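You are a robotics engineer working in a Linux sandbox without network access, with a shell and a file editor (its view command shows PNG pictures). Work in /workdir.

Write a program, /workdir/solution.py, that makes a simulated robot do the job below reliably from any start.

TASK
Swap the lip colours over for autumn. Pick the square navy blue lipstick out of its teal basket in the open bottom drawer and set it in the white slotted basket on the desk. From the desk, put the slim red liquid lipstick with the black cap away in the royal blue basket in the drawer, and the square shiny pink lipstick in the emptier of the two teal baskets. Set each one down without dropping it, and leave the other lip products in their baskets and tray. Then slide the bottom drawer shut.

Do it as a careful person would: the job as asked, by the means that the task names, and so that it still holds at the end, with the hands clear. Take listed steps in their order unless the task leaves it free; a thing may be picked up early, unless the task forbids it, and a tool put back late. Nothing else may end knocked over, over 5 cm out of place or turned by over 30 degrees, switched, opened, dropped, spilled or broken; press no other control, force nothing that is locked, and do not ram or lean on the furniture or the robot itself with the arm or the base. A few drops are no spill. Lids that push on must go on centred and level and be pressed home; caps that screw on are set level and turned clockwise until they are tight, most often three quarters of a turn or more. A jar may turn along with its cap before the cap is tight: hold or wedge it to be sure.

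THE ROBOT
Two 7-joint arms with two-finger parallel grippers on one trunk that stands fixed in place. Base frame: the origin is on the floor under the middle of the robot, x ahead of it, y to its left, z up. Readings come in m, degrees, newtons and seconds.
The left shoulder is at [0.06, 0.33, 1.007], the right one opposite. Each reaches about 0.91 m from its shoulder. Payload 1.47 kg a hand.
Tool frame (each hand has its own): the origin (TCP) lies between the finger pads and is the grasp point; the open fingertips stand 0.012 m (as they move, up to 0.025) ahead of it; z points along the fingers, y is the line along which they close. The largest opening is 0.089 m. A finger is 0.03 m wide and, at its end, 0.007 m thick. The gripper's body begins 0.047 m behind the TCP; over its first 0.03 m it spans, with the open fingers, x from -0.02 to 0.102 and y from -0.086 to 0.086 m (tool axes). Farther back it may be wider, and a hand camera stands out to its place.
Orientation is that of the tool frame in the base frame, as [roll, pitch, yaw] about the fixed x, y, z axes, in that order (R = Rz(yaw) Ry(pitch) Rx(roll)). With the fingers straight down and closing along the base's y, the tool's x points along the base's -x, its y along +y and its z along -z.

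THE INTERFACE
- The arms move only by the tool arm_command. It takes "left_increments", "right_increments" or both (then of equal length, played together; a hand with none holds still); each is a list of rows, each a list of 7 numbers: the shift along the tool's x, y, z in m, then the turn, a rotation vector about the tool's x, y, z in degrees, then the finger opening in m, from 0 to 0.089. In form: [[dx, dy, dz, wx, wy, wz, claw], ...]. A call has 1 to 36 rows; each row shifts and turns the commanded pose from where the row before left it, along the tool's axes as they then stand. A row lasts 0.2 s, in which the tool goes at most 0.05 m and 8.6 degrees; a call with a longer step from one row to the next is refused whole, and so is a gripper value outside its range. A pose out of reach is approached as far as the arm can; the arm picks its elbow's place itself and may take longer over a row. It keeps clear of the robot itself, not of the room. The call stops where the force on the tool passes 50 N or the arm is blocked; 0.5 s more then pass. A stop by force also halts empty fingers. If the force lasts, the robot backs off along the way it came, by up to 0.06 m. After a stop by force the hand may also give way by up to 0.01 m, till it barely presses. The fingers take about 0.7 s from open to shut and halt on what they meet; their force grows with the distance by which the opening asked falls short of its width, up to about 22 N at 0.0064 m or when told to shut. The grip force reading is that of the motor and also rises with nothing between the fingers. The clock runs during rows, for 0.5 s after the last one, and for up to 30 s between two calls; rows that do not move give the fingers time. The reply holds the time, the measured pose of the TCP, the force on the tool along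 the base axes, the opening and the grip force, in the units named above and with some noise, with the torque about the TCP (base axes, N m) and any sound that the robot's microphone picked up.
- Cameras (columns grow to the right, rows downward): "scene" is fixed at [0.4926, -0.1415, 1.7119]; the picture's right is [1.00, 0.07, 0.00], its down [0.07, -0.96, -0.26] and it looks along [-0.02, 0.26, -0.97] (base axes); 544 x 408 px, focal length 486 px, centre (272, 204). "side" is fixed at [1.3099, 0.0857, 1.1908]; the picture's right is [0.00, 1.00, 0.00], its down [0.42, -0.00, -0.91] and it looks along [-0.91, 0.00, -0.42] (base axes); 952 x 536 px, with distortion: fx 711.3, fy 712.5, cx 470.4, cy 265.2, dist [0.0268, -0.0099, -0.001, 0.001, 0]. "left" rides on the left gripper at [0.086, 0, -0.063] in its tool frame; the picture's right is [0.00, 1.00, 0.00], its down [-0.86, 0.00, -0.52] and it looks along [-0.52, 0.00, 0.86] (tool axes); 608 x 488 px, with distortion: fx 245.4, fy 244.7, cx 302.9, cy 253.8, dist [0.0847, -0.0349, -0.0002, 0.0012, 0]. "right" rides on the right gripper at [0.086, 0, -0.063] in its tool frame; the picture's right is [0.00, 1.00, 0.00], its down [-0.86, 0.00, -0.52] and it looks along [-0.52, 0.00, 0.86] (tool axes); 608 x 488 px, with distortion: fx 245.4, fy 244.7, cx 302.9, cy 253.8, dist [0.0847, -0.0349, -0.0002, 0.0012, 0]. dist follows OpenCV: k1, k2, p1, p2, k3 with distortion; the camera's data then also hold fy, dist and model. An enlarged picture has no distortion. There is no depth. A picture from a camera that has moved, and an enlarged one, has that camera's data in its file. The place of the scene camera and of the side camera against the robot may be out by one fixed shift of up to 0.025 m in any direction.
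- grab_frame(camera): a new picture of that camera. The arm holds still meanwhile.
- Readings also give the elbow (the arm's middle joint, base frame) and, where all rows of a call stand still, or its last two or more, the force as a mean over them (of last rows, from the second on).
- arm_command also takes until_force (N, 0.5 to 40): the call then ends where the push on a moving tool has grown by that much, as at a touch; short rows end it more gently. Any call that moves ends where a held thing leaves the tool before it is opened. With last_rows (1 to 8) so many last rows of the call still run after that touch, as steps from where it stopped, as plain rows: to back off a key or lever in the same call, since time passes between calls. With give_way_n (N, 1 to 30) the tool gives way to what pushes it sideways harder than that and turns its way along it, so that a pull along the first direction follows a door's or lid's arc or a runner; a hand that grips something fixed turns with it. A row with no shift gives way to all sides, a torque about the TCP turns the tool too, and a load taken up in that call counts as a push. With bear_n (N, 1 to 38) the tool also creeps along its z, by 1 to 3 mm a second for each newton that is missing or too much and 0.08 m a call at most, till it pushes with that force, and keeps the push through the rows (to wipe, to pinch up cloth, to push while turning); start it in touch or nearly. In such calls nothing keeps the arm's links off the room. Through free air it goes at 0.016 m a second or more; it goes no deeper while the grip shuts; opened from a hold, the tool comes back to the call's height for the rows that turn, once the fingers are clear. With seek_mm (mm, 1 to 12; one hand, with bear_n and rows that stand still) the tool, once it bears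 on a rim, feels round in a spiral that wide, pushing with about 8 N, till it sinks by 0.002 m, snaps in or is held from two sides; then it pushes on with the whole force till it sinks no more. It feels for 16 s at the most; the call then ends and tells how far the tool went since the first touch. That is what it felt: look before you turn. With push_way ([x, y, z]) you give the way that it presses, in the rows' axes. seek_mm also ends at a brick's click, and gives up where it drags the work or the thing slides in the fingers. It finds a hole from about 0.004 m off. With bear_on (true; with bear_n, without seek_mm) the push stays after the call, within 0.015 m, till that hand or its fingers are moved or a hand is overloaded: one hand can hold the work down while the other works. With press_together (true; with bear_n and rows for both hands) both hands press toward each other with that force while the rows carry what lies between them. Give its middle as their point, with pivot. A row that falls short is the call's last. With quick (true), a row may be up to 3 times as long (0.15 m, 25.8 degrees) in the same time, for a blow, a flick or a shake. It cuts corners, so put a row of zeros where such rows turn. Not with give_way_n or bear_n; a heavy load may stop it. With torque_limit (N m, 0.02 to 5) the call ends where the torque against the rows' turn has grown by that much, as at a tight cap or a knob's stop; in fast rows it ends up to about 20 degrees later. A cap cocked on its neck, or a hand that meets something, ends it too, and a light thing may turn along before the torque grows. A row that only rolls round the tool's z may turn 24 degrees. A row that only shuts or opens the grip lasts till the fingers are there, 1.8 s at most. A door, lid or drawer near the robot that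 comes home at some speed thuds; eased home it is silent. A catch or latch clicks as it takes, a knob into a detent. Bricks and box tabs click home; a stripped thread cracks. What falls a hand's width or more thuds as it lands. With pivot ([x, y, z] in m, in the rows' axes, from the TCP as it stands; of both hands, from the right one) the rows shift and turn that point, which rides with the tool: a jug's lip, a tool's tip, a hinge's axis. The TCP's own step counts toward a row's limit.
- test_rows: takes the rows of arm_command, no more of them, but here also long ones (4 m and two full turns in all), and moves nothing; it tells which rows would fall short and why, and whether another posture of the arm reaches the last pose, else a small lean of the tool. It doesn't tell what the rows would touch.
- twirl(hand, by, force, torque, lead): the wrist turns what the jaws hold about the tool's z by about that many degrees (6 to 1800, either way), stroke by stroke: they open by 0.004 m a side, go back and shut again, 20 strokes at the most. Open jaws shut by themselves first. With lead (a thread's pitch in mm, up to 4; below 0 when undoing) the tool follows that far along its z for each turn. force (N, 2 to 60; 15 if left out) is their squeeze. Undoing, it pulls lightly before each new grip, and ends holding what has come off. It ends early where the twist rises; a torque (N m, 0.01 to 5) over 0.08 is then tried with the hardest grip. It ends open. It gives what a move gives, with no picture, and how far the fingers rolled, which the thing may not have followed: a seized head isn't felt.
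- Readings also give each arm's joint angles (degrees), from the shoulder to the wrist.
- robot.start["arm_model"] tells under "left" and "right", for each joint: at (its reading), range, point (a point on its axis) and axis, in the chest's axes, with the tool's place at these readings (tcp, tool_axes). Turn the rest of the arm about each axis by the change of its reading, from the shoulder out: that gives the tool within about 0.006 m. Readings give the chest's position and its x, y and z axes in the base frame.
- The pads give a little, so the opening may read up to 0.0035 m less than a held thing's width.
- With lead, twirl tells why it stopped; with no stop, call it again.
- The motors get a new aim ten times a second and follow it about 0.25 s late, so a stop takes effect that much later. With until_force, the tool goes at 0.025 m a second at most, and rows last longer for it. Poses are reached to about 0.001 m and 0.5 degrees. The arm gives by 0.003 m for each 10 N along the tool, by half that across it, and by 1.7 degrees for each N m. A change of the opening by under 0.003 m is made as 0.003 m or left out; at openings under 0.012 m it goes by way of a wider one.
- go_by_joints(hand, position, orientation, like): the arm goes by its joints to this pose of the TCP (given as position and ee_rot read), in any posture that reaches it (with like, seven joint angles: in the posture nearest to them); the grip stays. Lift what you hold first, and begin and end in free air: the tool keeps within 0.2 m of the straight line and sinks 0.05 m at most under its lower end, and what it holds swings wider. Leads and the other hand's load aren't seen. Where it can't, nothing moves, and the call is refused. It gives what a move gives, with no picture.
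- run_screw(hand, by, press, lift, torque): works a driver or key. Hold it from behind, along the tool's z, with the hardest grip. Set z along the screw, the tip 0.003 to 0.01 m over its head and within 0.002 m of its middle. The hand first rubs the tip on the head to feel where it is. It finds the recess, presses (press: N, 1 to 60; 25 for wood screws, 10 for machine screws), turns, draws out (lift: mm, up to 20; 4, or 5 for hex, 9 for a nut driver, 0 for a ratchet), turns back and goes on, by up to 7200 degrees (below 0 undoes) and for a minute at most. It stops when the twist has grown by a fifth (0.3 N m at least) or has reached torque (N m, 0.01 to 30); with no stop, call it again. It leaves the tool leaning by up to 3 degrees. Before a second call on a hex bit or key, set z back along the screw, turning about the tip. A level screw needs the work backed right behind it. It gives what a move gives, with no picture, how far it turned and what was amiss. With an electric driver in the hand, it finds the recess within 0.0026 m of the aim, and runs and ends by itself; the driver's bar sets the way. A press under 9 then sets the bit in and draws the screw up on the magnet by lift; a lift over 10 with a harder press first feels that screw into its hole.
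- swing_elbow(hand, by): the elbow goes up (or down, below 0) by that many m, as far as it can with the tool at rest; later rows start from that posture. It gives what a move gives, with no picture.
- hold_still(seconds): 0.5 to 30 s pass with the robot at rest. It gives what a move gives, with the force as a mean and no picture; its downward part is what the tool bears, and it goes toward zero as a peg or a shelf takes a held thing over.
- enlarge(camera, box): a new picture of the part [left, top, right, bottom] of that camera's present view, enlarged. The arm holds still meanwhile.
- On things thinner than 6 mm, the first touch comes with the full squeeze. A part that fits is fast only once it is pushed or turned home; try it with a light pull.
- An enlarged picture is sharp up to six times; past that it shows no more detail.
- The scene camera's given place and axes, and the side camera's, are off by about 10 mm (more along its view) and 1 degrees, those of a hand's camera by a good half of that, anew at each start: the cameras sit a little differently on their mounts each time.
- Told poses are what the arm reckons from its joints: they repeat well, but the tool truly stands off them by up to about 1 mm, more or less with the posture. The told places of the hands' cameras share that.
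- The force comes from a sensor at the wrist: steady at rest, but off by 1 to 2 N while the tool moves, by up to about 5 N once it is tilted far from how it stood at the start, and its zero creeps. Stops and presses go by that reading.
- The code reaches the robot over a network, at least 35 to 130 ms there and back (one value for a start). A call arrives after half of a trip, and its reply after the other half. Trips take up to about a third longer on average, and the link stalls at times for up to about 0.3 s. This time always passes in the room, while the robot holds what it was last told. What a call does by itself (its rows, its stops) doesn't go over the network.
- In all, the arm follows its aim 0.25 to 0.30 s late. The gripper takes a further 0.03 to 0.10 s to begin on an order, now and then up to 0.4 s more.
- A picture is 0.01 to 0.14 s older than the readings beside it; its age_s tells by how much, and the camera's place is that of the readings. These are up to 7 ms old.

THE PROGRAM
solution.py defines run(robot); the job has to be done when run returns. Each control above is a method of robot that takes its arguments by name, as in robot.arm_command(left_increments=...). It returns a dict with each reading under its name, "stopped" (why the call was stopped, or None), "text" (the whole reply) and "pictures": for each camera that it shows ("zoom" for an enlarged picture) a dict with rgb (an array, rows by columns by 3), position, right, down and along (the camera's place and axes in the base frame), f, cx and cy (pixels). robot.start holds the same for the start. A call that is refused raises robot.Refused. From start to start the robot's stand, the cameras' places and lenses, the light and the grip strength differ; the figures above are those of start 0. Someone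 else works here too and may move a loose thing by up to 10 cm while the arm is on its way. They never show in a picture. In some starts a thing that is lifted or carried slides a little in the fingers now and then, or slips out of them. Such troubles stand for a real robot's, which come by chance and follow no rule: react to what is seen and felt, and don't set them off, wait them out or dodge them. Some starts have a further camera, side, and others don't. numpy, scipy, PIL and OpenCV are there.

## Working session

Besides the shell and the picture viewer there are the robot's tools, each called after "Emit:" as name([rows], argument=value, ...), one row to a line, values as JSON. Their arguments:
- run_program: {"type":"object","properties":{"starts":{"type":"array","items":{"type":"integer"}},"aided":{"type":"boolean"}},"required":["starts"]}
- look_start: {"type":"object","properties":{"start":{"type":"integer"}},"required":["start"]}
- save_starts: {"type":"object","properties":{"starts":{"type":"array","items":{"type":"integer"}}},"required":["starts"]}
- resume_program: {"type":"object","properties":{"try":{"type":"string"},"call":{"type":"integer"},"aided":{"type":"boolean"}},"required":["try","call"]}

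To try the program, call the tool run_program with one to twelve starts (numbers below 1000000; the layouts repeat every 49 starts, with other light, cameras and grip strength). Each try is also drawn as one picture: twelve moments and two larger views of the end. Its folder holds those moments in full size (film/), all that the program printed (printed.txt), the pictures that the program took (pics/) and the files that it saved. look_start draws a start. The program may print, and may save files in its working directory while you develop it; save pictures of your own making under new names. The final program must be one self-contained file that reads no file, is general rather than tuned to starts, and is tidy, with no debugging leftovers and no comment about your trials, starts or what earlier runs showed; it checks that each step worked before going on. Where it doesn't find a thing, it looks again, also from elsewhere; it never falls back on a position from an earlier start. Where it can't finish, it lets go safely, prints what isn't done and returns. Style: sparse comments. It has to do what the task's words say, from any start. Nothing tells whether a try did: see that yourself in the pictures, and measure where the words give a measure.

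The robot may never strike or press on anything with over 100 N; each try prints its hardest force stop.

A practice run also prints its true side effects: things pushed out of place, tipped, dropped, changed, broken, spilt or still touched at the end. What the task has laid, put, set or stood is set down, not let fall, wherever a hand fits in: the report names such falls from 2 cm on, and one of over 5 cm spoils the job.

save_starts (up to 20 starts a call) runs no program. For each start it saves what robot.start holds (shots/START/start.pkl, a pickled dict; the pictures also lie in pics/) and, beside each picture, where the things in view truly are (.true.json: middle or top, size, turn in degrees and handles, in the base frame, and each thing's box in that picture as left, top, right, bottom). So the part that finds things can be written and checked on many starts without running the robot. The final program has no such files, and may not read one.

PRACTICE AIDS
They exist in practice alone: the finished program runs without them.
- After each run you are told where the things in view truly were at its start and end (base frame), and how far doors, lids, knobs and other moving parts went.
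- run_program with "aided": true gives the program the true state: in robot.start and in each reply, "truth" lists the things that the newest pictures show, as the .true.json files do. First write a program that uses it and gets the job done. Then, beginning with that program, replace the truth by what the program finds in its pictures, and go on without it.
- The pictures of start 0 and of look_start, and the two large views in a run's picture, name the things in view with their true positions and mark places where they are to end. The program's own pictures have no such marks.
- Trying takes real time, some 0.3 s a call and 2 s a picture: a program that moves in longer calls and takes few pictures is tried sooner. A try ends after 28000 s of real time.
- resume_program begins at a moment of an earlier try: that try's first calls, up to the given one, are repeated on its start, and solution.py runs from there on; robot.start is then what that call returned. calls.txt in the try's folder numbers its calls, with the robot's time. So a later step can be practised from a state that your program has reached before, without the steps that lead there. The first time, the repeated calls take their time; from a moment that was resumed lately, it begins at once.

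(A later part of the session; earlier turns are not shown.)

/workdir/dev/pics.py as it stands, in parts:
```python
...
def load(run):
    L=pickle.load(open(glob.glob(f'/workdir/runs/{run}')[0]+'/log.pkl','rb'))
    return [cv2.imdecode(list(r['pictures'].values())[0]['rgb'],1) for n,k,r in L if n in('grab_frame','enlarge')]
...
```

Emit:
run_program(starts=[2,3,4,5,6,7], aided=true)

```text
start 2: the program ran to its end; ended at 212 s after 86 calls; force stops 0; side effects: none; picture: runs/008_start2/film.png
truly, at the start (base frame, m): navy-cased mocha lipstick middle [0.609, -0.098, 0.74], turned 163.0 degrees; white basket top [0.82, 0.2, 0.722], turned -90.0 degrees; red liquid lipstick middle [0.61, 0.156, 0.728], turned 180.0 degrees; blue basket top [0.643, -0.247, 0.73], turned 179.0 degrees; pink-cased rose lipstick middle [0.68, 0.16, 0.735], turned 180.0 degrees; nudes basket top [0.632, -0.083, 0.73], turned -179.0 degrees; lip drawer middle [0.7, -0.183, 0.747], slid to 0.32 (shut 0.0, open 0.32); beige concealer middle [0.61, -0.398, 0.928], turned 180.0 degrees; bronzer compact lid middle [0.685, -0.38, 0.93], turned to -0.0 degrees (shut 0.0, open 125.0); nude lip liner middle [0.598, -0.415, 0.828], turned 180.0 degrees; navy-cased mocha lipstick cap middle [0.599, -0.13, 0.74], turned 163.0 degrees; teal-cased black mascara middle [0.625, -0.401, 0.832], turned 180.0 degrees; copper lip gloss middle [0.618, -0.237, 0.738], turned 177.0 degrees; blue basket middle [0.643, -0.247, 0.756], turned 179.0 degrees; copper lip gloss cap middle [0.617, -0.258, 0.738], turned 177.0 degrees; red liquid lipstick cap middle [0.61, 0.136, 0.728], turned 180.0 degrees
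truly, at the end (base frame, m): navy-cased mocha lipstick middle [0.805, 0.2, 0.732], turned -90.0 degrees; white basket top [0.821, 0.2, 0.722], turned -90.0 degrees; red liquid lipstick middle [0.63, -0.575, 0.754], turned 7.0 degrees; pink-cased rose lipstick middle [0.634, -0.411, 0.745], turned 91.0 degrees; lip drawer middle [0.7, -0.503, 0.747], slid to -0.0 (shut 0.0, open 0.32); beige concealer middle [0.61, -0.398, 0.928], turned 180.0 degrees; hand mirror middle [0.7, -0.47, 1.026], turned -172.0 degrees; nude lip liner middle [0.598, -0.415, 0.828], turned 180.0 degrees; teal-cased black mascara middle [0.625, -0.401, 0.832], turned 180.0 degrees; bronzer compact lid middle [0.685, -0.38, 0.93], turned to -0.0 degrees (shut 0.0, open 125.0)
truly, parts that move: lip drawer slides from 0 (shut) to 320 (open) mm: 320 at the start, -0 to 320 on the way, -0 at the end; bronzer compact lid turns from 0 (shut) to 125 (open) degrees: -0 at the start, -0 to -0 on the way, -0 at the end; clear-capped taupe lipstick sleeve turns from 0 (shut) to 540 (open) degrees: 0 at the start, 0 to 0 on the way, 0 at the end
Not done: shutting the drawer; the right arm did not get through: it fell short.

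start 3: the program ran to its end; ended at 202 s after 80 calls; force stops 0; side effects: none; picture: runs/008_start3/film.png
truly, at the start (base frame, m): navy-cased mocha lipstick middle [0.509, -0.098, 0.74], turned 163.0 degrees; white basket top [0.72, 0.2, 0.722], turned -90.0 degrees; red liquid lipstick middle [0.51, 0.156, 0.728], turned 180.0 degrees; blue basket top [0.543, -0.247, 0.73], turned 179.0 degrees; pink-cased rose lipstick middle [0.58, 0.16, 0.735], turned 180.0 degrees; nudes basket top [0.532, -0.083, 0.73], turned -179.0 degrees; lip drawer middle [0.6, -0.183, 0.747], slid to 0.32 (shut 0.0, open 0.32); beige concealer middle [0.51, -0.398, 0.928], turned 180.0 degrees; bronzer compact lid middle [0.585, -0.38, 0.93], turned to -0.0 degrees (shut 0.0, open 125.0); bronzer compact middle [0.585, -0.38, 0.924], turned 180.0 degrees; beige concealer cap middle [0.51, -0.419, 0.928], turned 180.0 degrees; pink-cased rose lipstick cap middle [0.58, 0.16, 0.767], turned 180.0 degrees; hand mirror middle [0.6, -0.47, 1.026], turned -172.0 degrees; navy-cased mocha lipstick cap middle [0.499, -0.13, 0.74], turned 163.0 degrees; teal-cased black mascara middle [0.525, -0.401, 0.832], turned 180.0 degrees; nude lip liner middle [0.498, -0.415, 0.828], turned 180.0 degrees
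truly, at the end (base frame, m): navy-cased mocha lipstick middle [0.72, 0.218, 0.732], turned -180.0 degrees; white basket top [0.72, 0.2, 0.722], turned -90.0 degrees; red liquid lipstick middle [0.55, -0.551, 0.747], turned 175.0 degrees; pink-cased rose lipstick middle [0.533, -0.411, 0.745], turned -179.0 degrees; lip drawer middle [0.6, -0.503, 0.747], slid to -0.0 (shut 0.0, open 0.32); beige concealer cap middle [0.51, -0.419, 0.928], turned 180.0 degrees; hand mirror middle [0.6, -0.47, 1.026], turned -172.0 degrees; nude lip liner middle [0.498, -0.415, 0.828], turned 180.0 degrees; bronzer compact lid middle [0.585, -0.38, 0.93], turned to -0.0 degrees (shut 0.0, open 125.0); pressed foundation compact lid middle [0.585, -0.475, 0.93], turned to -0.0 degrees (shut 0.0, open 125.0); teal-cased black mascara middle [0.525, -0.401, 0.832], turned 180.0 degrees; face drawer middle [0.6, -0.503, 0.939], slid to 0.0 (shut 0.0, open 0.32); comb middle [0.6, -0.62, 1.022], turned 174.0 degrees; pink-cased rose lipstick cap middle [0.533, -0.411, 0.777], turned -179.0 degrees; eye drawer middle [0.6, -0.503, 0.843], slid to 0.0 (shut 0.0, open 0.32); blush compact lid middle [0.675, -0.38, 0.93], turned to -0.0 degrees (shut 0.0, open 125.0)
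truly, parts that move: lip drawer slides from 0 (shut) to 320 (open) mm: 320 at the start, -0 to 320 on the way, -0 at the end; bronzer compact lid turns from 0 (shut) to 125 (open) degrees: -0 at the start, -0 to -0 on the way, -0 at the end; pressed foundation compact lid turns from 0 (shut) to 125 (open) degrees: -0 at the start, -0 to -0 on the way, -0 at the end; clear-capped taupe lipstick sleeve turns from 0 (shut) to 540 (open) degrees: 0 at the start, 0 to 0 on the way, 0 at the end; face drawer slides from 0 (shut) to 320 (open) mm: 0 at the start, 0 to 0 on the way, 0 at the end; eye drawer slides from 0 (shut) to 320 (open) mm: 0 at the start, 0 to 0 on the way, 0 at the end; blush compact lid turns from 0 (shut) to 125 (open) degrees: -0 at the start, -0 to -0 on the way, -0 at the end
Not done: shutting the drawer; the right arm did not get through: it fell short.

start 4: the program ran to its end; ended at 181 s after 75 calls; force stops 0; side effects: none; picture: runs/008_start4/film.png
truly, at the start (base frame, m): navy-cased mocha lipstick middle [0.509, 0.002, 0.74], turned 163.0 degrees; white basket top [0.72, 0.3, 0.722], turned -90.0 degrees; red liquid lipstick middle [0.51, 0.256, 0.728], turned 180.0 degrees; blue basket top [0.543, -0.147, 0.73], turned 179.0 degrees; pink-cased rose lipstick middle [0.58, 0.26, 0.735], turned 180.0 degrees; nudes basket top [0.532, 0.017, 0.73], turned -179.0 degrees; lip drawer middle [0.6, -0.083, 0.747], slid to 0.32 (shut 0.0, open 0.32); bronzer compact lid middle [0.585, -0.28, 0.93], turned to -0.0 degrees (shut 0.0, open 125.0); hand mirror middle [0.6, -0.37, 1.026], turned -172.0 degrees; teal-cased black mascara middle [0.525, -0.301, 0.832], turned 180.0 degrees; blush compact lid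 middle [0.675, -0.28, 0.93], turned to -0.0 degrees (shut 0.0, open 125.0); blush compact middle [0.675, -0.28, 0.924], turned 180.0 degrees; teal-cased black mascara cap middle [0.525, -0.326, 0.832], turned 180.0 degrees; blue basket middle [0.543, -0.147, 0.756], turned 179.0 degrees; green eyeshadow palette lid middle [0.635, -0.28, 0.834], turned to -0.0 degrees (shut 0.0, open 125.0); copper lip gloss cap middle [0.517, -0.158, 0.738], turned 177.0 degrees
truly, at the end (base frame, m): navy-cased mocha lipstick middle [0.721, 0.316, 0.732], turned -180.0 degrees; white basket top [0.72, 0.3, 0.722], turned -90.0 degrees; red liquid lipstick middle [0.52, -0.448, 0.741], turned 179.0 degrees; pink-cased rose lipstick middle [0.525, -0.312, 0.745], turned -179.0 degrees; nudes basket top [0.532, -0.303, 0.73], turned -179.0 degrees; lip drawer middle [0.6, -0.403, 0.747], slid to -0.0 (shut 0.0, open 0.32); hand mirror middle [0.6, -0.37, 1.026], turned -172.0 degrees; contour palette lid middle [0.532, -0.51, 0.93], turned to -0.0 degrees (shut 0.0, open 125.0); contour palette middle [0.532, -0.51, 0.924], turned 180.0 degrees; comb middle [0.6, -0.52, 1.022], turned 174.0 degrees; violet-cased blue mascara middle [0.499, -0.474, 0.833], turned -179.0 degrees; face drawer middle [0.6, -0.403, 0.939], slid to 0.0 (shut 0.0, open 0.32); teal-cased black mascara cap middle [0.525, -0.326, 0.832], turned 180.0 degrees; green liquid eyeshadow middle [0.525, -0.478, 0.832], turned 177.0 degrees; bronzer compact lid middle [0.585, -0.28, 0.93], turned to -0.0 degrees (shut 0.0, open 125.0); gold liquid eyeshadow middle [0.555, -0.457, 0.832], turned -176.0 degrees
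truly, parts that move: lip drawer slides from 0 (shut) to 320 (open) mm: 320 at the start, -0 to 320 on the way, -0 at the end; bronzer compact lid turns from 0 (shut) to 125 (open) degrees: -0 at the start, -0 to -0 on the way, -0 at the end; blush compact lid turns from 0 (shut) to 125 (open) degrees: -0 at the start, -0 to -0 on the way, -0 at the end; green eyeshadow palette lid turns from 0 (shut) to 125 (open) degrees: -0 at the start, -0 to -0 on the way, -0 at the end; contour palette lid turns from 0 (shut) to 125 (open) degrees: -0 at the start, -0 to -0 on the way, -0 at the end; face drawer slides from 0 (shut) to 320 (open) mm: 0 at the start, 0 to 0 on the way, 0 at the end; clear-capped taupe lipstick sleeve turns from 0 (shut) to 540 (open) degrees: 0 at the start, 0 to 0 on the way, 0 at the end
Not done: shutting the drawer; the left arm did not get through: it fell short.

start 5: the program ran to its end; ended at 223 s after 92 calls; force stops 0; side effects: none; picture: runs/008_start5/film.png
truly, at the start (base frame, m): navy-cased mocha lipstick middle [0.459, -0.098, 0.74], turned 163.0 degrees; white basket top [0.67, 0.2, 0.722], turned -90.0 degrees; red liquid lipstick middle [0.46, 0.156, 0.728], turned 180.0 degrees; blue basket top [0.493, -0.247, 0.73], turned 179.0 degrees; pink-cased rose lipstick middle [0.53, 0.16, 0.735], turned 180.0 degrees; nudes basket top [0.482, -0.082, 0.73], turned -179.0 degrees; lip drawer middle [0.55, -0.183, 0.747], slid to 0.32 (shut 0.0, open 0.32); bronzer compact lid middle [0.535, -0.38, 0.93], turned to -0.0 degrees (shut 0.0, open 125.0); beige concealer middle [0.46, -0.398, 0.928], turned 180.0 degrees; blush compact lid middle [0.625, -0.38, 0.93], turned to -0.0 degrees (shut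 0.0, open 125.0); teal-cased black mascara middle [0.475, -0.401, 0.832], turned 180.0 degrees; blue basket middle [0.493, -0.247, 0.756], turned 179.0 degrees; green eyeshadow palette lid middle [0.585, -0.38, 0.834], turned to -0.0 degrees (shut 0.0, open 125.0); gold-cased chestnut lipstick cap middle [0.567, -0.24, 0.757], turned 177.0 degrees; gold-cased chestnut lipstick middle [0.569, -0.199, 0.757], turned 177.0 degrees; green eyeshadow palette middle [0.585, -0.38, 0.828], turned 180.0 degrees
truly, at the end (base frame, m): navy-cased mocha lipstick middle [0.656, 0.2, 0.732], turned -90.0 degrees; white basket top [0.671, 0.2, 0.722], turned -90.0 degrees; red liquid lipstick middle [0.489, -0.551, 0.754], turned 172.0 degrees; pink-cased rose lipstick middle [0.475, -0.402, 0.745], turned -179.0 degrees; lip drawer middle [0.55, -0.503, 0.747], slid to -0.0 (shut 0.0, open 0.32); hand mirror middle [0.55, -0.47, 1.026], turned -172.0 degrees; face drawer middle [0.55, -0.503, 0.939], slid to 0.0 (shut 0.0, open 0.32); contour palette lid middle [0.482, -0.61, 0.93], turned to -0.0 degrees (shut 0.0, open 125.0); comb middle [0.55, -0.62, 1.022], turned 174.0 degrees; violet-cased blue mascara middle [0.448, -0.574, 0.833], turned -179.0 degrees; green liquid eyeshadow middle [0.475, -0.578, 0.832], turned 177.0 degrees; gold liquid eyeshadow middle [0.505, -0.557, 0.832], turned -176.0 degrees; pink-cased rose lipstick cap middle [0.475, -0.402, 0.777], turned -179.0 degrees; eye drawer middle [0.55, -0.503, 0.843], slid to 0.0 (shut 0.0, open 0.32); pink liquid blush middle [0.604, -0.583, 0.932], turned -177.0 degrees; copper-cased brown mascara middle [0.53, -0.581, 0.832], turned 178.0 degrees
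truly, parts that move: lip drawer slides from 0 (shut) to 320 (open) mm: 320 at the start, -0 to 320 on the way, -0 at the end; bronzer compact lid turns from 0 (shut) to 125 (open) degrees: -0 at the start, -0 to -0 on the way, -0 at the end; blush compact lid turns from 0 (shut) to 125 (open) degrees: -0 at the start, -0 to -0 on the way, -0 at the end; green eyeshadow palette lid turns from 0 (shut) to 125 (open) degrees: -0 at the start, -0 to -0 on the way, -0 at the end; pressed foundation compact lid turns from 0 (shut) to 125 (open) degrees: -0 at the start, -0 to -0 on the way, -0 at the end; clear-capped taupe lipstick sleeve turns from 0 (shut) to 540 (open) degrees: 0 at the start, 0 to 0 on the way, 0 at the end; face drawer slides from 0 (shut) to 320 (open) mm: 0 at the start, 0 to 0 on the way, 0 at the end; contour palette lid turns from 0 (shut) to 125 (open) degrees: -0 at the start, -0 to -0 on the way, -0 at the end
Not done: shutting the drawer; the right arm did not get through: it fell short.

start 6: the program ran to its end; ended at 206 s after 82 calls; force stops 0; side effects: none; picture: runs/008_start6/film.png
truly, at the start (base frame, m): navy-cased mocha lipstick middle [0.609, -0.098, 0.74], turned 163.0 degrees; white basket top [0.82, 0.2, 0.722], turned -90.0 degrees; red liquid lipstick middle [0.61, 0.156, 0.728], turned 180.0 degrees; blue basket top [0.643, -0.247, 0.73], turned 179.0 degrees; pink-cased rose lipstick middle [0.68, 0.16, 0.735], turned 180.0 degrees; nudes basket top [0.632, -0.083, 0.73], turned -179.0 degrees; lip drawer middle [0.7, -0.183, 0.747], slid to 0.32 (shut 0.0, open 0.32); red liquid lipstick cap middle [0.61, 0.136, 0.728], turned 180.0 degrees; pink-cased rose lipstick cap middle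 [0.68, 0.16, 0.767], turned 180.0 degrees; bronzer compact middle [0.685, -0.38, 0.924], turned 180.0 degrees; navy-cased mocha lipstick cap middle [0.599, -0.13, 0.74], turned 163.0 degrees; copper lip gloss middle [0.618, -0.237, 0.738], turned 177.0 degrees; bronze-cased brown lipstick cap middle [0.631, -0.023, 0.739], turned 91.0 degrees; nudes basket middle [0.632, -0.083, 0.756], turned -179.0 degrees; blue basket middle [0.643, -0.247, 0.756], turned 179.0 degrees; slim gold-cased sand lipstick cap middle [0.624, -0.041, 0.737], turned 88.0 degrees
truly, at the end (base frame, m): navy-cased mocha lipstick middle [0.803, 0.201, 0.732], turned -90.0 degrees; white basket top [0.82, 0.2, 0.722], turned -90.0 degrees; red liquid lipstick middle [0.648, -0.549, 0.747], turned 177.0 degrees; pink-cased rose lipstick middle [0.633, -0.411, 0.745], turned 91.0 degrees; nudes basket top [0.631, -0.402, 0.73], turned -179.0 degrees; lip drawer middle [0.7, -0.502, 0.747], slid to 0.001 (shut 0.0, open 0.32); hand mirror middle [0.7, -0.47, 1.026], turned -172.0 degrees; bronzer compact middle [0.685, -0.38, 0.924], turned 180.0 degrees
truly, parts that move: lip drawer slides from 0 (shut) to 320 (open) mm: 320 at the start, 1 to 320 on the way, 1 at the end; clear-capped taupe lipstick sleeve turns from 0 (shut) to 540 (open) degrees: 0 at the start, 0 to 0 on the way, 0 at the end; green eyeshadow palette lid turns from 0 (shut) to 125 (open) degrees: -0 at the start, -0 to -0 on the way, -0 at the end

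start 7: the program ran to its end; ended at 199 s after 84 calls; force stops 0; side effects: none; picture: runs/008_start7/film.png
truly, at the start (base frame, m): navy-cased mocha lipstick middle [0.509, -0.098, 0.74], turned 163.0 degrees; white basket top [0.72, 0.2, 0.722], turned -90.0 degrees; red liquid lipstick middle [0.51, 0.156, 0.728], turned 180.0 degrees; blue basket top [0.543, -0.247, 0.73], turned 179.0 degrees; pink-cased rose lipstick middle [0.58, 0.16, 0.735], turned 180.0 degrees; nudes basket top [0.532, -0.083, 0.73], turned -179.0 degrees; lip drawer middle [0.6, -0.183, 0.747], slid to 0.32 (shut 0.0, open 0.32); bronzer compact lid middle [0.585, -0.38, 0.93], turned to -0.0 degrees (shut 0.0, open 125.0); blue basket middle [0.543, -0.247, 0.756], turned 179.0 degrees; blush compact lid middle [0.675, -0.38, 0.93], turned to -0.0 degrees (shut 0.0, open 125.0); teal-cased black mascara middle [0.525, -0.401, 0.832], turned 180.0 degrees; copper lip gloss middle [0.518, -0.237, 0.738], turned 177.0 degrees; plum liquid lipstick middle [0.539, -0.237, 0.738], turned 177.0 degrees; black-cased dark red lipstick middle [0.563, -0.225, 0.739], turned 177.0 degrees; gold-cased chestnut lipstick middle [0.619, -0.199, 0.757], turned 177.0 degrees; gold-cased chestnut lipstick cap middle [0.617, -0.24, 0.757], turned 177.0 degrees
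truly, at the end (base frame, m): navy-cased mocha lipstick middle [0.704, 0.2, 0.732], turned -90.0 degrees; white basket top [0.721, 0.199, 0.722], turned -90.0 degrees; red liquid lipstick middle [0.55, -0.549, 0.747], turned 175.0 degrees; pink-cased rose lipstick middle [0.532, -0.403, 0.745], turned -179.0 degrees; nudes basket top [0.531, -0.402, 0.73], turned -179.0 degrees; lip drawer middle [0.6, -0.503, 0.747], slid to -0.0 (shut 0.0, open 0.32); hand mirror middle [0.6, -0.47, 1.026], turned -172.0 degrees; bronzer compact lid middle [0.585, -0.38, 0.93], turned to -0.0 degrees (shut 0.0, open 125.0); face drawer middle [0.6, -0.503, 0.939], slid to 0.0 (shut 0.0, open 0.32); comb middle [0.6, -0.62, 1.022], turned 174.0 degrees; green liquid eyeshadow middle [0.525, -0.578, 0.832], turned 177.0 degrees; pink-cased rose lipstick cap middle [0.532, -0.403, 0.777], turned -179.0 degrees; green liquid eyeshadow cap middle [0.524, -0.596, 0.832], turned 177.0 degrees; eye drawer middle [0.6, -0.503, 0.843], slid to 0.0 (shut 0.0, open 0.32); blush compact lid middle [0.675, -0.38, 0.93], turned to -0.0 degrees (shut 0.0, open 125.0); gold liquid eyeshadow cap middle [0.556, -0.575, 0.832], turned -176.0 degrees
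truly, parts that move: lip drawer slides from 0 (shut) to 320 (open) mm: 320 at the start, -0 to 320 on the way, -0 at the end; bronzer compact lid turns from 0 (shut) to 125 (open) degrees: -0 at the start, -0 to -0 on the way, -0 at the end; blush compact lid turns from 0 (shut) to 125 (open) degrees: -0 at the start, -0 to -0 on the way, -0 at the end; clear-capped taupe lipstick sleeve turns from 0 (shut) to 540 (open) degrees: 0 at the start, 0 to 0 on the way, 0 at the end; pressed foundation compact lid turns from 0 (shut) to 125 (open) degrees: -0 at the start, -0 to -0 on the way, -0 at the end; face drawer slides from 0 (shut) to 320 (open) mm: 0 at the start, 0 to 0 on the way, 0 at the end; eye drawer slides from 0 (shut) to 320 (open) mm: 0 at the start, 0 to 0 on the way, 0 at the end
Not done: shutting the drawer; the right arm did not get through: it fell short.
```

```bash
cd /workdir; for s in 2 3 4 5 6 7; do echo == $s; grep -v 'TRUE\|FELT\|recognise\|calibrated\|white \[' runs/008_start$s/notes.txt | grep 'drawer\|heard\|stopped\|trouble\|slipped\|push\|gripped\|end' | cut -c1-150; done; cd dev; python - <<'E'
import pickle
L=pickle.load(open('/workdir/runs/008_start4/log.pkl','rb'))
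for n,k,r in L[-5:-1]:
    rows=k.get('left_increments'); print(n,len(rows),[round(x,4) for x in rows[0]],r['left_position'],r['left_contact_force'],r['clock'],r['text'][:150].replace('\n',' '))
E
```

```text
== 2
[20 p8 t40] gripped 0.0204 27.9 [-0.3 -0.8 -0.2]
[47 p18 t103] gripped 0.0152 27.5 [-0.3 -0.4 -0.1]
[65 p24 t147] gripped 0.02 28.2 [-0.4  0.4 -0.3]
[76 p28 t167] push right cost 11.0 p (604 32 773) lean [ 24. -35.] yaw 90 ext 0.598 open 0.000
[81 p29 t186] drawer (-0.7 -14.7 0.5) [ 1.1  5.7 -1.7]
[83 p29 t200] drawer (0.3 -304.4 0) [-0.4  5.3 -1.3]
[84 p29 t206]     heard thud
[84 p29 t206] drawer (0.9 -326.3 -0.2) [-0.7  9.6 -1.2] 0.3190000000000001
[86 p29 t212] end; cpu 21
== 3
[20 p8 t41] gripped 0.0205 26.8 [ 0.1 -0.3 -0.1]
[38 p14 t90] gripped 0.0152 27.2 [ 0.1 -0.4  0.1]
[59 p22 t137] gripped 0.0201 26.4 [0.2 0.  0. ]
[70 p26 t156] push right cost 4.3 p (496 31 772) lean [ 12. -35.] yaw 90 ext 0.563 open 0.000
[75 p27 t176] drawer (-0.3 -16.6 0.7) [0.7 3.7 0. ]
[77 p27 t189] drawer (-0.1 -304.1 0.4) [-2.6  4.   0.7]
[78 p27 t195]     heard thud
[78 p27 t195] drawer (1.6 -325.6 0.3) [-4.9 10.4  1.7] 0.3190000000000001
[80 p27 t202] end; cpu 24
== 4
[20 p8 t42] gripped 0.0205 27.7 [-0.1 -1.2  0.7]
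[38 p14 t87] gripped 0.0157 28.5 [ 1.2 -0.4  2.1]
[55 p20 t122] gripped 0.0198 28.0 [ 0.1 -0.1  0.1]
[66 p24 t140] push left cost 9.3 p (493 128 775) lean [-12. -50.] yaw 0 ext 0.408 open 0.000
[70 p25 t152] drawer (0.2 -16.3 -0.6) [-1.9  4.3  0.4]
[72 p25 t165] drawer (1.3 -304 -0.9) [-2.5  4.1 -2. ]
[73 p25 t171]     heard thud
[73 p25 t171] drawer (2.1 -326.3 0.4) [-5.1 11.9 -1.6] 0.3190000000000001
[75 p25 t181] end; cpu 20
== 5
[20 p8 t42] gripped 0.0205 28.1 [ 1.5 -0.4  2.9]
[38 p14 t85] gripped 0.0152 28.5 [0.5 0.1 0.5]
[55 p20 t124] gripped 0.0201 27.9 [0.  0.  0.1]
[70 p26 t149] trouble there is no room to grip the pink lipstick
[74 p28 t159] trouble there is no room to grip the pink lipstick
[82 p32 t178] push right cost 4.3 p (447 31 773) lean [ 12. -35.] yaw 90 ext 0.535 open 0.000
[87 p33 t197] drawer (0.1 -14.9 0.4) [ 1.1  6.4 -1.1]
[89 p33 t211] drawer (-0.6 -304.4 1.7) [-1.1  5.8  1.2]
[90 p33 t217]     heard thud
[90 p33 t217] drawer (-0.8 -325.1 1) [-2.3 14.5  1.9] 0.3190000000000001
[92 p33 t223] end; cpu 26
== 6
[20 p8 t40] gripped 0.0204 27.3 [ 0.7 -0.2  0.5]
[38 p14 t88] gripped 0.0152 26.7 [ 0.1  0.2 -0.2]
[60 p22 t139] gripped 0.02 26.6 [0.1 0.4 0.5]
[71 p26 t159] push left cost 3.8 p (606 31 771) lean [ 12. -42.] yaw 90 ext 0.453 open 0.000
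[75 p27 t172] drawer (0.2 -16.7 0.1) [-1.3  4.6  1.3]
[76 p27 t184] drawer (0.7 -296.8 -0.3) [ 1.4  4.9 -1.1]
[77 p27 t190] drawer (0.8 -322.7 -0.4) [-0.8  4.4 -1.2] 0.3110000000000001
[82 p28 t206] end; cpu 24
== 7
[20 p8 t42] gripped 0.0221 28.1 [ 0.2 -0.1  2.7]
[38 p14 t84] gripped 0.0151 27.3 [ 0.5  0.6 -0.1]
[59 p22 t130] gripped 0.02 27.7 [0.3 0.1 0.2]
[74 p28 t155] push right cost 4.3 p (500 30 772) lean [ 12. -35.] yaw 90 ext 0.564 open 0.000
[79 p29 t173] drawer (-0.2 -15.8 0.1) [ 0.1  2.5 -0.2]
[81 p29 t186] drawer (0.1 -303.7 0.9) [-1.2  2.2  2.5]
[82 p29 t192] drawer (-0.6 -324.5 0.8) [-2.2  9.7  2.1] 0.3185000000000001
[84 p29 t199] end; cpu 21
arm_command 36 [0.0006, 0.0052, 0.006, -0.0083, -0.001, 0.0076, 0.0] [0.494, -0.1689, 0.7741] [-2.6, 4.0, -2.5] 163.8 clock: 163.8 left_position: [0.494, -0.1689, 0.7741] left_ee_rot: [129.5, 10.4, -4.9] left_contact_force: [-2.6, 4.0, -2.5] left_wrist_torque: [0.19, 
arm_command 2 [0.0004, 0.0055, 0.0053, -0.1528, 0.002, -0.1463, 0.0] [0.4943, -0.1765, 0.774] [-2.5, 4.1, -2.0] 164.9 clock: 164.9 left_position: [0.4943, -0.1765, 0.774] left_ee_rot: [129.3, 10.8, -4.7] left_contact_force: [-2.5, 4.1, -2.0] left_wrist_torque: [0.14, 
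arm_command 28 [0.0001, 0.0007, 0.0007, 0.0031, 0.0038, 0.0107, 0.0] [0.4951, -0.1988, 0.7753] [-5.1, 11.9, -1.6] 171.1 clock: 171.1 left_position: [0.4951, -0.1988, 0.7753] left_ee_rot: [129.5, 10.9, -4.7] left_contact_force: [-5.1, 11.9, -1.6] left_wrist_torque: [0.17
arm_command 6 [-0.0013, -0.0103, -0.0121, 0.0, 0.0, 0.0, 0.0] [0.4955, -0.1277, 0.7794] [0.0, -1.4, -0.2] 172.8 clock: 172.8 left_position: [0.4955, -0.1277, 0.7794] left_ee_rot: [128.8, 10.5, -5.0] left_contact_force: [0.0, -1.4, -0.2] left_wrist_torque: [0.12,
```

```bash
cd /workdir && wc -l src/* && cat src/a_base.py src/d_arm.py
```

```text
  188 src/a_base.py
  380 src/b_view.py
  150 src/c_item.py
  126 src/d_arm.py
  258 src/e_plan.py
  330 src/f_job.py
 1432 total
"""Swap three lipsticks between the desk and the open drawer, then slide the drawer shut.

Everything is located with the hand cameras, whose mounts are first calibrated on the basket
rims and the fingers. Grips and set-downs are chosen for reach and clearance, and end by touch.
"""
import itertools
from dataclasses import dataclass, field, replace
from functools import cached_property

import cv2
import numpy as np
from scipy import ndimage
from scipy.optimize import least_squares, minimize
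from scipy.spatial import cKDTree
from scipy.spatial.transform import Rotation

UP = np.array([0.0, 0.0, 1.0])
FINGERS_DOWN = np.diag([1.0, -1.0, -1.0])
CORNERS = np.array(list(itertools.product((-1.0, 1.0), repeat=3)))
OPEN = 0.089

# Sizes of the things, in metres.
RIM_HALF = {'teal': (0.0625, 0.0795), 'blue': (0.0595, 0.0785), 'white': (0.0625, 0.0795)}
BASKET_DEPTH = 0.0535
BASKET_TAPER = 0.0115
BASKET_BASE = 0.002
LAYER = 0.018  # of lip products lying in a basket
DRAWER_FLOOR = 0.008
DRAWER_TOP = 0.075
DRAWER_HALF_WIDTH = 0.146
DRAWER_LIP = 0.009
RIM_BEAD = 0.0035
DRAWER_PITCH = 0.096
HANDLE = (0.047, 0.027, 0.042)  # half width, reach beyond the rim, height over the desk
CABINET = (0.165, 0.40, 0.315)  # half width, depth, height with what lies on it
RAIL_HEIGHT = 0.087
RAIL_SETBACK = 0.010

WOOD_WARMTH = 0.34  # log(R/B) of the desk


class Trouble(Exception):
    """A step did not work out."""


class Slipped(Trouble):
    """The fingers have lost what they held."""


def rotation(vector):
    return cv2.Rodrigues(np.array(vector, float))[0]


def turn(axis, degrees):
    return rotation(np.eye(3)['xyz'.index(axis)] * np.radians(degrees))


def unit(v):
    return v / np.maximum(np.linalg.norm(v, axis=-1, keepdims=True), 1e-9)


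def wrap(degrees):
    return (degrees + 180.0) % 360.0 - 180.0


def heading(v):
    return np.degrees(np.arctan2(v[1], v[0]))


def ramp(x, zero, one):
    return np.clip((x - zero) / (one - zero), 0.0, 1.0)


def span(low, high, step):
    return np.linspace(low, high, int(np.ceil(abs(high - low) / step)) + 1)


def lattice(xs, ys, zs):
    return np.stack(np.meshgrid(xs, ys, zs, indexing='ij'), -1).reshape(-1, 3)


def level_grid(centre, half, step):
    """A level grid of points around centre; rows run along y and columns along x."""
    ticks = np.arange(-round(half / step), round(half / step) + 1) * step
    x, y = np.meshgrid(ticks, ticks)
    return centre + np.stack([x, y, np.zeros_like(x)], -1)


def box_distance(points, centre, half):
    d = np.abs(points - centre) - half
    return np.linalg.norm(np.maximum(d, 0), axis=-1) + np.minimum(d.max(-1), 0)


def segment_distance(points, a, b):
    a, b = np.asarray(a), np.asarray(b)
    t = np.clip((points - a) @ (b - a) / ((b - a) @ (b - a)), 0, 1)
    return np.linalg.norm(points - a - t[:, None] * (b - a), axis=1)


@dataclass
class Pose:
    p: np.ndarray
    R: np.ndarray

    def world(self, points):
        return np.asarray(points) @ self.R.T + self.p

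    def local(self, points):
        return (np.asarray(points) - self.p) @ self.R

    def shifted(self, by):
        return Pose(self.p + by, self.R)

    def backed(self, distance):
        return self.shifted(-distance * self.R[:, 2])

    def carry(self, inner):
        return Pose(self.world(inner.p), self.R @ inner.R)

    def inverse(self):
        return Pose(-self.p @ self.R, self.R.T)

    def near(self, other, distance, degrees):
        angle = np.degrees(np.linalg.norm(cv2.Rodrigues(self.R.T @ other.R)[0]))
        return np.linalg.norm(self.p - other.p) < distance and angle < degrees


# ---------------------------------------------------------------- the gripper's shape

HAND_BOXES = np.array([
    [[0.000, 0.0, -0.067], [0.028, 0.052, 0.020]],
    [[0.000, 0.0, -0.120], [0.037, 0.052, 0.035]],
    [[-0.040, 0.0, -0.098], [0.015, 0.019, 0.024]],
    [[0.087, 0.0, -0.064], [0.016, 0.022, 0.017]],
    [[0.055, 0.0, -0.090], [0.025, 0.008, 0.022]]])
HAND_CORNERS = (HAND_BOXES[:, None, 0] + CORNERS * HAND_BOXES[:, None, 1]).reshape(-1, 3)


def knuckle_angle(gap):
    return np.arcsin((gap / 2 - 0.009) / 0.055)


def tip_ahead(gap):
    return 0.055 * np.cos(knuckle_angle(gap)) - 0.0305


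def fingertip_corners(gap):
    return lattice([-0.015, 0.015], [-gap / 2 - 0.007, gap / 2 + 0.007], [tip_ahead(gap)])


def finger_links(gap):
    """One finger as bars in the tool's yz plane: start, end, radius, half width along x."""
    pad, tip, angle = gap / 2, tip_ahead(gap), knuckle_angle(gap) + 0.44
    elbow = (0.035 + 0.0506 * np.sin(angle), -0.091 + 0.0506 * np.cos(angle))
    return [((pad + 0.0035, tip - 0.002), (pad + 0.0035, tip - 0.040), 0.0035, 0.015),
            ((pad + 0.0080, tip - 0.015), (pad + 0.0085, tip - 0.040), 0.0050, 0.015),
            ((pad + 0.0110, tip - 0.046), (pad + 0.0260, tip - 0.061), 0.0060, 0.017),
            ((pad + 0.0260, tip - 0.061), elbow, 0.0050, 0.008),
            (elbow, (0.035, -0.091), 0.0050, 0.008)]


def hand_distance(points, gap):
    """Distance from points in the tool frame to the gripper and wrist."""
    side = np.c_[np.abs(points[:, 1]), points[:, 2]]
    parts = [box_distance(points, centre, half) for centre, half in HAND_BOXES]
    parts.append(segment_distance(points, (0, 0, -0.185), (0, 0, -0.26)) - 0.052)
    for a, b, radius, half in finger_links(gap):
        across, along = segment_distance(side, a, b) - radius, np.abs(points[:, 0]) - half
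        parts.append(np.hypot(np.maximum(across, 0), np.maximum(along, 0))
                     + np.minimum(np.maximum(across, along), 0))
    return np.min(parts, axis=0)


def finger_edges(gap):
    """Points on the fingers' outline in the hand camera, with outward normals and tangents."""
    pad, tip, rows = gap / 2, tip_ahead(gap), []
    for s in (1, -1):
        rows += [([0.015, s * (pad + 0.0075), tip + z], [0, s, 0], [0, 0, 1])
                 for z in np.linspace(-0.0095, -0.0035, 4)]
        rows += [([x, s * pad, tip - 0.0012], [0, 0, 1], [1, 0, 0])
                 for x in np.linspace(-0.009, 0.009, 7)]
        rows += [([-0.0144, s * pad, tip + z], [-1, 0, 0], [0, 0, 1])
                 for z in np.linspace(-0.0295, -0.0055, 7)]
        rows += [([0.0133, s * (pad + y), tip + 0.0005], [1, 0, 0], [0, 1, 0])
                 for y in np.linspace(0.003, 0.005, 3)]
    return np.array(rows, float).transpose(1, 0, 2)


# ---------------------------------------------------------------- arms

SHOULDER = (0.06, 0.33)
WRIST_BACK = 0.247
WRIST_OFFSET = 0.076
UPPER_ARM = 0.298
FOREARM = 0.351
MAX_REACH = 0.634
MAX_TWIST = 140.0
MIN_WRIST_BEND = 28.0
MAX_ROWS = 36


def hand_axes(yaw, lean=np.zeros(3)):
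    """Fingers down, then tipped towards the level vector lean by its length in degrees."""
    return rotation(np.radians([lean[1], -lean[0], 0])) @ turn('z', yaw) @ FINGERS_DOWN


def posture_pose(posture):
    return Pose(posture[:3], hand_axes(posture[5], posture[3:5]))


def interpolate(postures, step):
    """Poses along straight legs between postures, a row apart."""
    poses = []
    for a, b in zip(postures, postures[1:]):
        rows = max(np.linalg.norm((b - a)[:3]) / step, (np.linalg.norm((b - a)[3:5]) + abs(b - a)[5]) / 7.5)
        poses += [posture_pose(a + t * (b - a)) for t in np.linspace(0, 1, int(rows) + 2)[1:]]
    return poses


class Arm:
    def __init__(self, robot, side, readings):
        self.robot, self.side, self.readings = robot, side, readings
        self.sign = 1 if side == 'left' else -1
        self.shoulder = np.array(readings['chest position']) + [SHOULDER[0], self.sign * SHOULDER[1], 0]
        self.camera = Camera()
        self.opening = OPEN
        self.held = None  # a lipstick, with its pose in the tool frame
        self.parked = False

    def read(self, name):
        return np.array(self.readings[f'{self.side}_{name}'], float)

    @property
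    def pose(self):
        return Pose(self.read('position'), Rotation.from_euler('xyz', self.read('ee_rot'), degrees=True).as_matrix())

    @property
    def gap(self):
        return float(self.read('finger_gap'))

    def posture(self, pose=None):
        """Position, lean and yaw, with the yaw on the turn that the last joint allows."""
        twist = self.sign * self.read('joint angles')[6] if pose is None else 0.0
        pose = pose or self.pose
        lean = unit(pose.R[:2, 2]) * np.degrees(np.arccos(np.clip(-pose.R[2, 2], -1, 1)))
        yaw = -heading(pose.R[:, 0] @ hand_axes(0, lean))
        expected = heading(pose.p - self.shoulder) + twist
        return np.r_[pose.p, lean, expected + wrap(yaw - expected)]

    def joints(self, pose):
        """The places of the hand's root, the wrist and, roughly, the elbow."""
        fingers = pose.R[:, 2]
        root = pose.p - WRIST_BACK * fingers
        out = root - self.shoulder
        wrist = root - WRIST_OFFSET * unit(out - (out @ fingers) * fingers)
        reach, line = np.linalg.norm(wrist - self.shoulder), unit(wrist - self.shoulder)
        along = (reach ** 2 + UPPER_ARM ** 2 - FOREARM ** 2) / (2 * reach)
        rise = np.sqrt(max(UPPER_ARM ** 2 - along ** 2, 0))
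        return root, wrist, self.shoulder + along * line + rise * unit(UP - line[2] * line)

    def extent(self, pose):
        return np.linalg.norm(self.joints(pose)[1] - self.shoulder)

    def strain(self, pose):
        """0 for a comfortable pose, infinite for one that the arm cannot take."""
        root, wrist, elbow = self.joints(pose)
        reach = np.linalg.norm(wrist - self.shoulder)
        bend = np.degrees(np.arctan2((wrist - elbow) @ unit(root - wrist), (wrist - elbow) @ pose.R[:, 2]))
        twist = abs(wrap(self.posture(pose)[5] - heading(pose.p - self.shoulder)))
        if not 0.25 < reach < MAX_REACH or bend < MIN_WRIST_BEND or twist > MAX_TWIST:
            return np.inf
        return float(ramp(reach, MAX_REACH - 0.025, MAX_REACH) + ramp(twist, MAX_TWIST - 35, MAX_TWIST))

    def command(self, rows, **options):
        reply = self.robot.arm_command(**{f'{self.side}_increments': rows}, **options)
        self.readings.update(reply)
        self.parked = False
        if self.held is not None and self.gap < 0.6 * self.held.width:
            name, self.held = self.held.name, None
            raise Slipped(f'the {name} slipped out of the fingers')
        return reply['stopped']

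    def follow(self, postures, step, **options):
        """Goes through the postures; returns why it was stopped, if it was."""
        poses = interpolate([self.posture()] + postures, step)
        for first in range(0, len(poses), MAX_ROWS - 1):
            rows, last = [], self.pose
            for pose in poses[first:first + MAX_ROWS - 1]:
                spin = np.degrees(cv2.Rodrigues(last.R.T @ pose.R)[0][:, 0])
                rows.append([*map(float, last.local(pose.p)), *map(float, spin), self.opening])
                last = pose
            stopped = self.command(rows + [[0.0] * 6 + [self.opening]], **options)
            if stopped or not self.pose.near(last, 0.008, 3.0):
                return stopped or 'it fell short'
        return None

    def move(self, postures, step=0.03, **options):
        stopped = self.follow(postures, step, **options)
        if stopped:
            raise Trouble(f'the {self.side} arm did not get through: {stopped}')

    def feel(self, pose, force, step):
        """Moves straight to pose unless it meets something; returns whether it did."""
        return self.follow([self.posture(pose)], step, until_force=float(force)) is not None

    def set_fingers(self, opening):
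        self.opening = float(opening)
        self.command([[0.0] * 6 + [self.opening]] * 3)

    def look(self):
        picture = self.robot.grab_frame(camera=self.side)['pictures'][self.side]
        return View(picture, self.camera, self.pose, self.gap)
```

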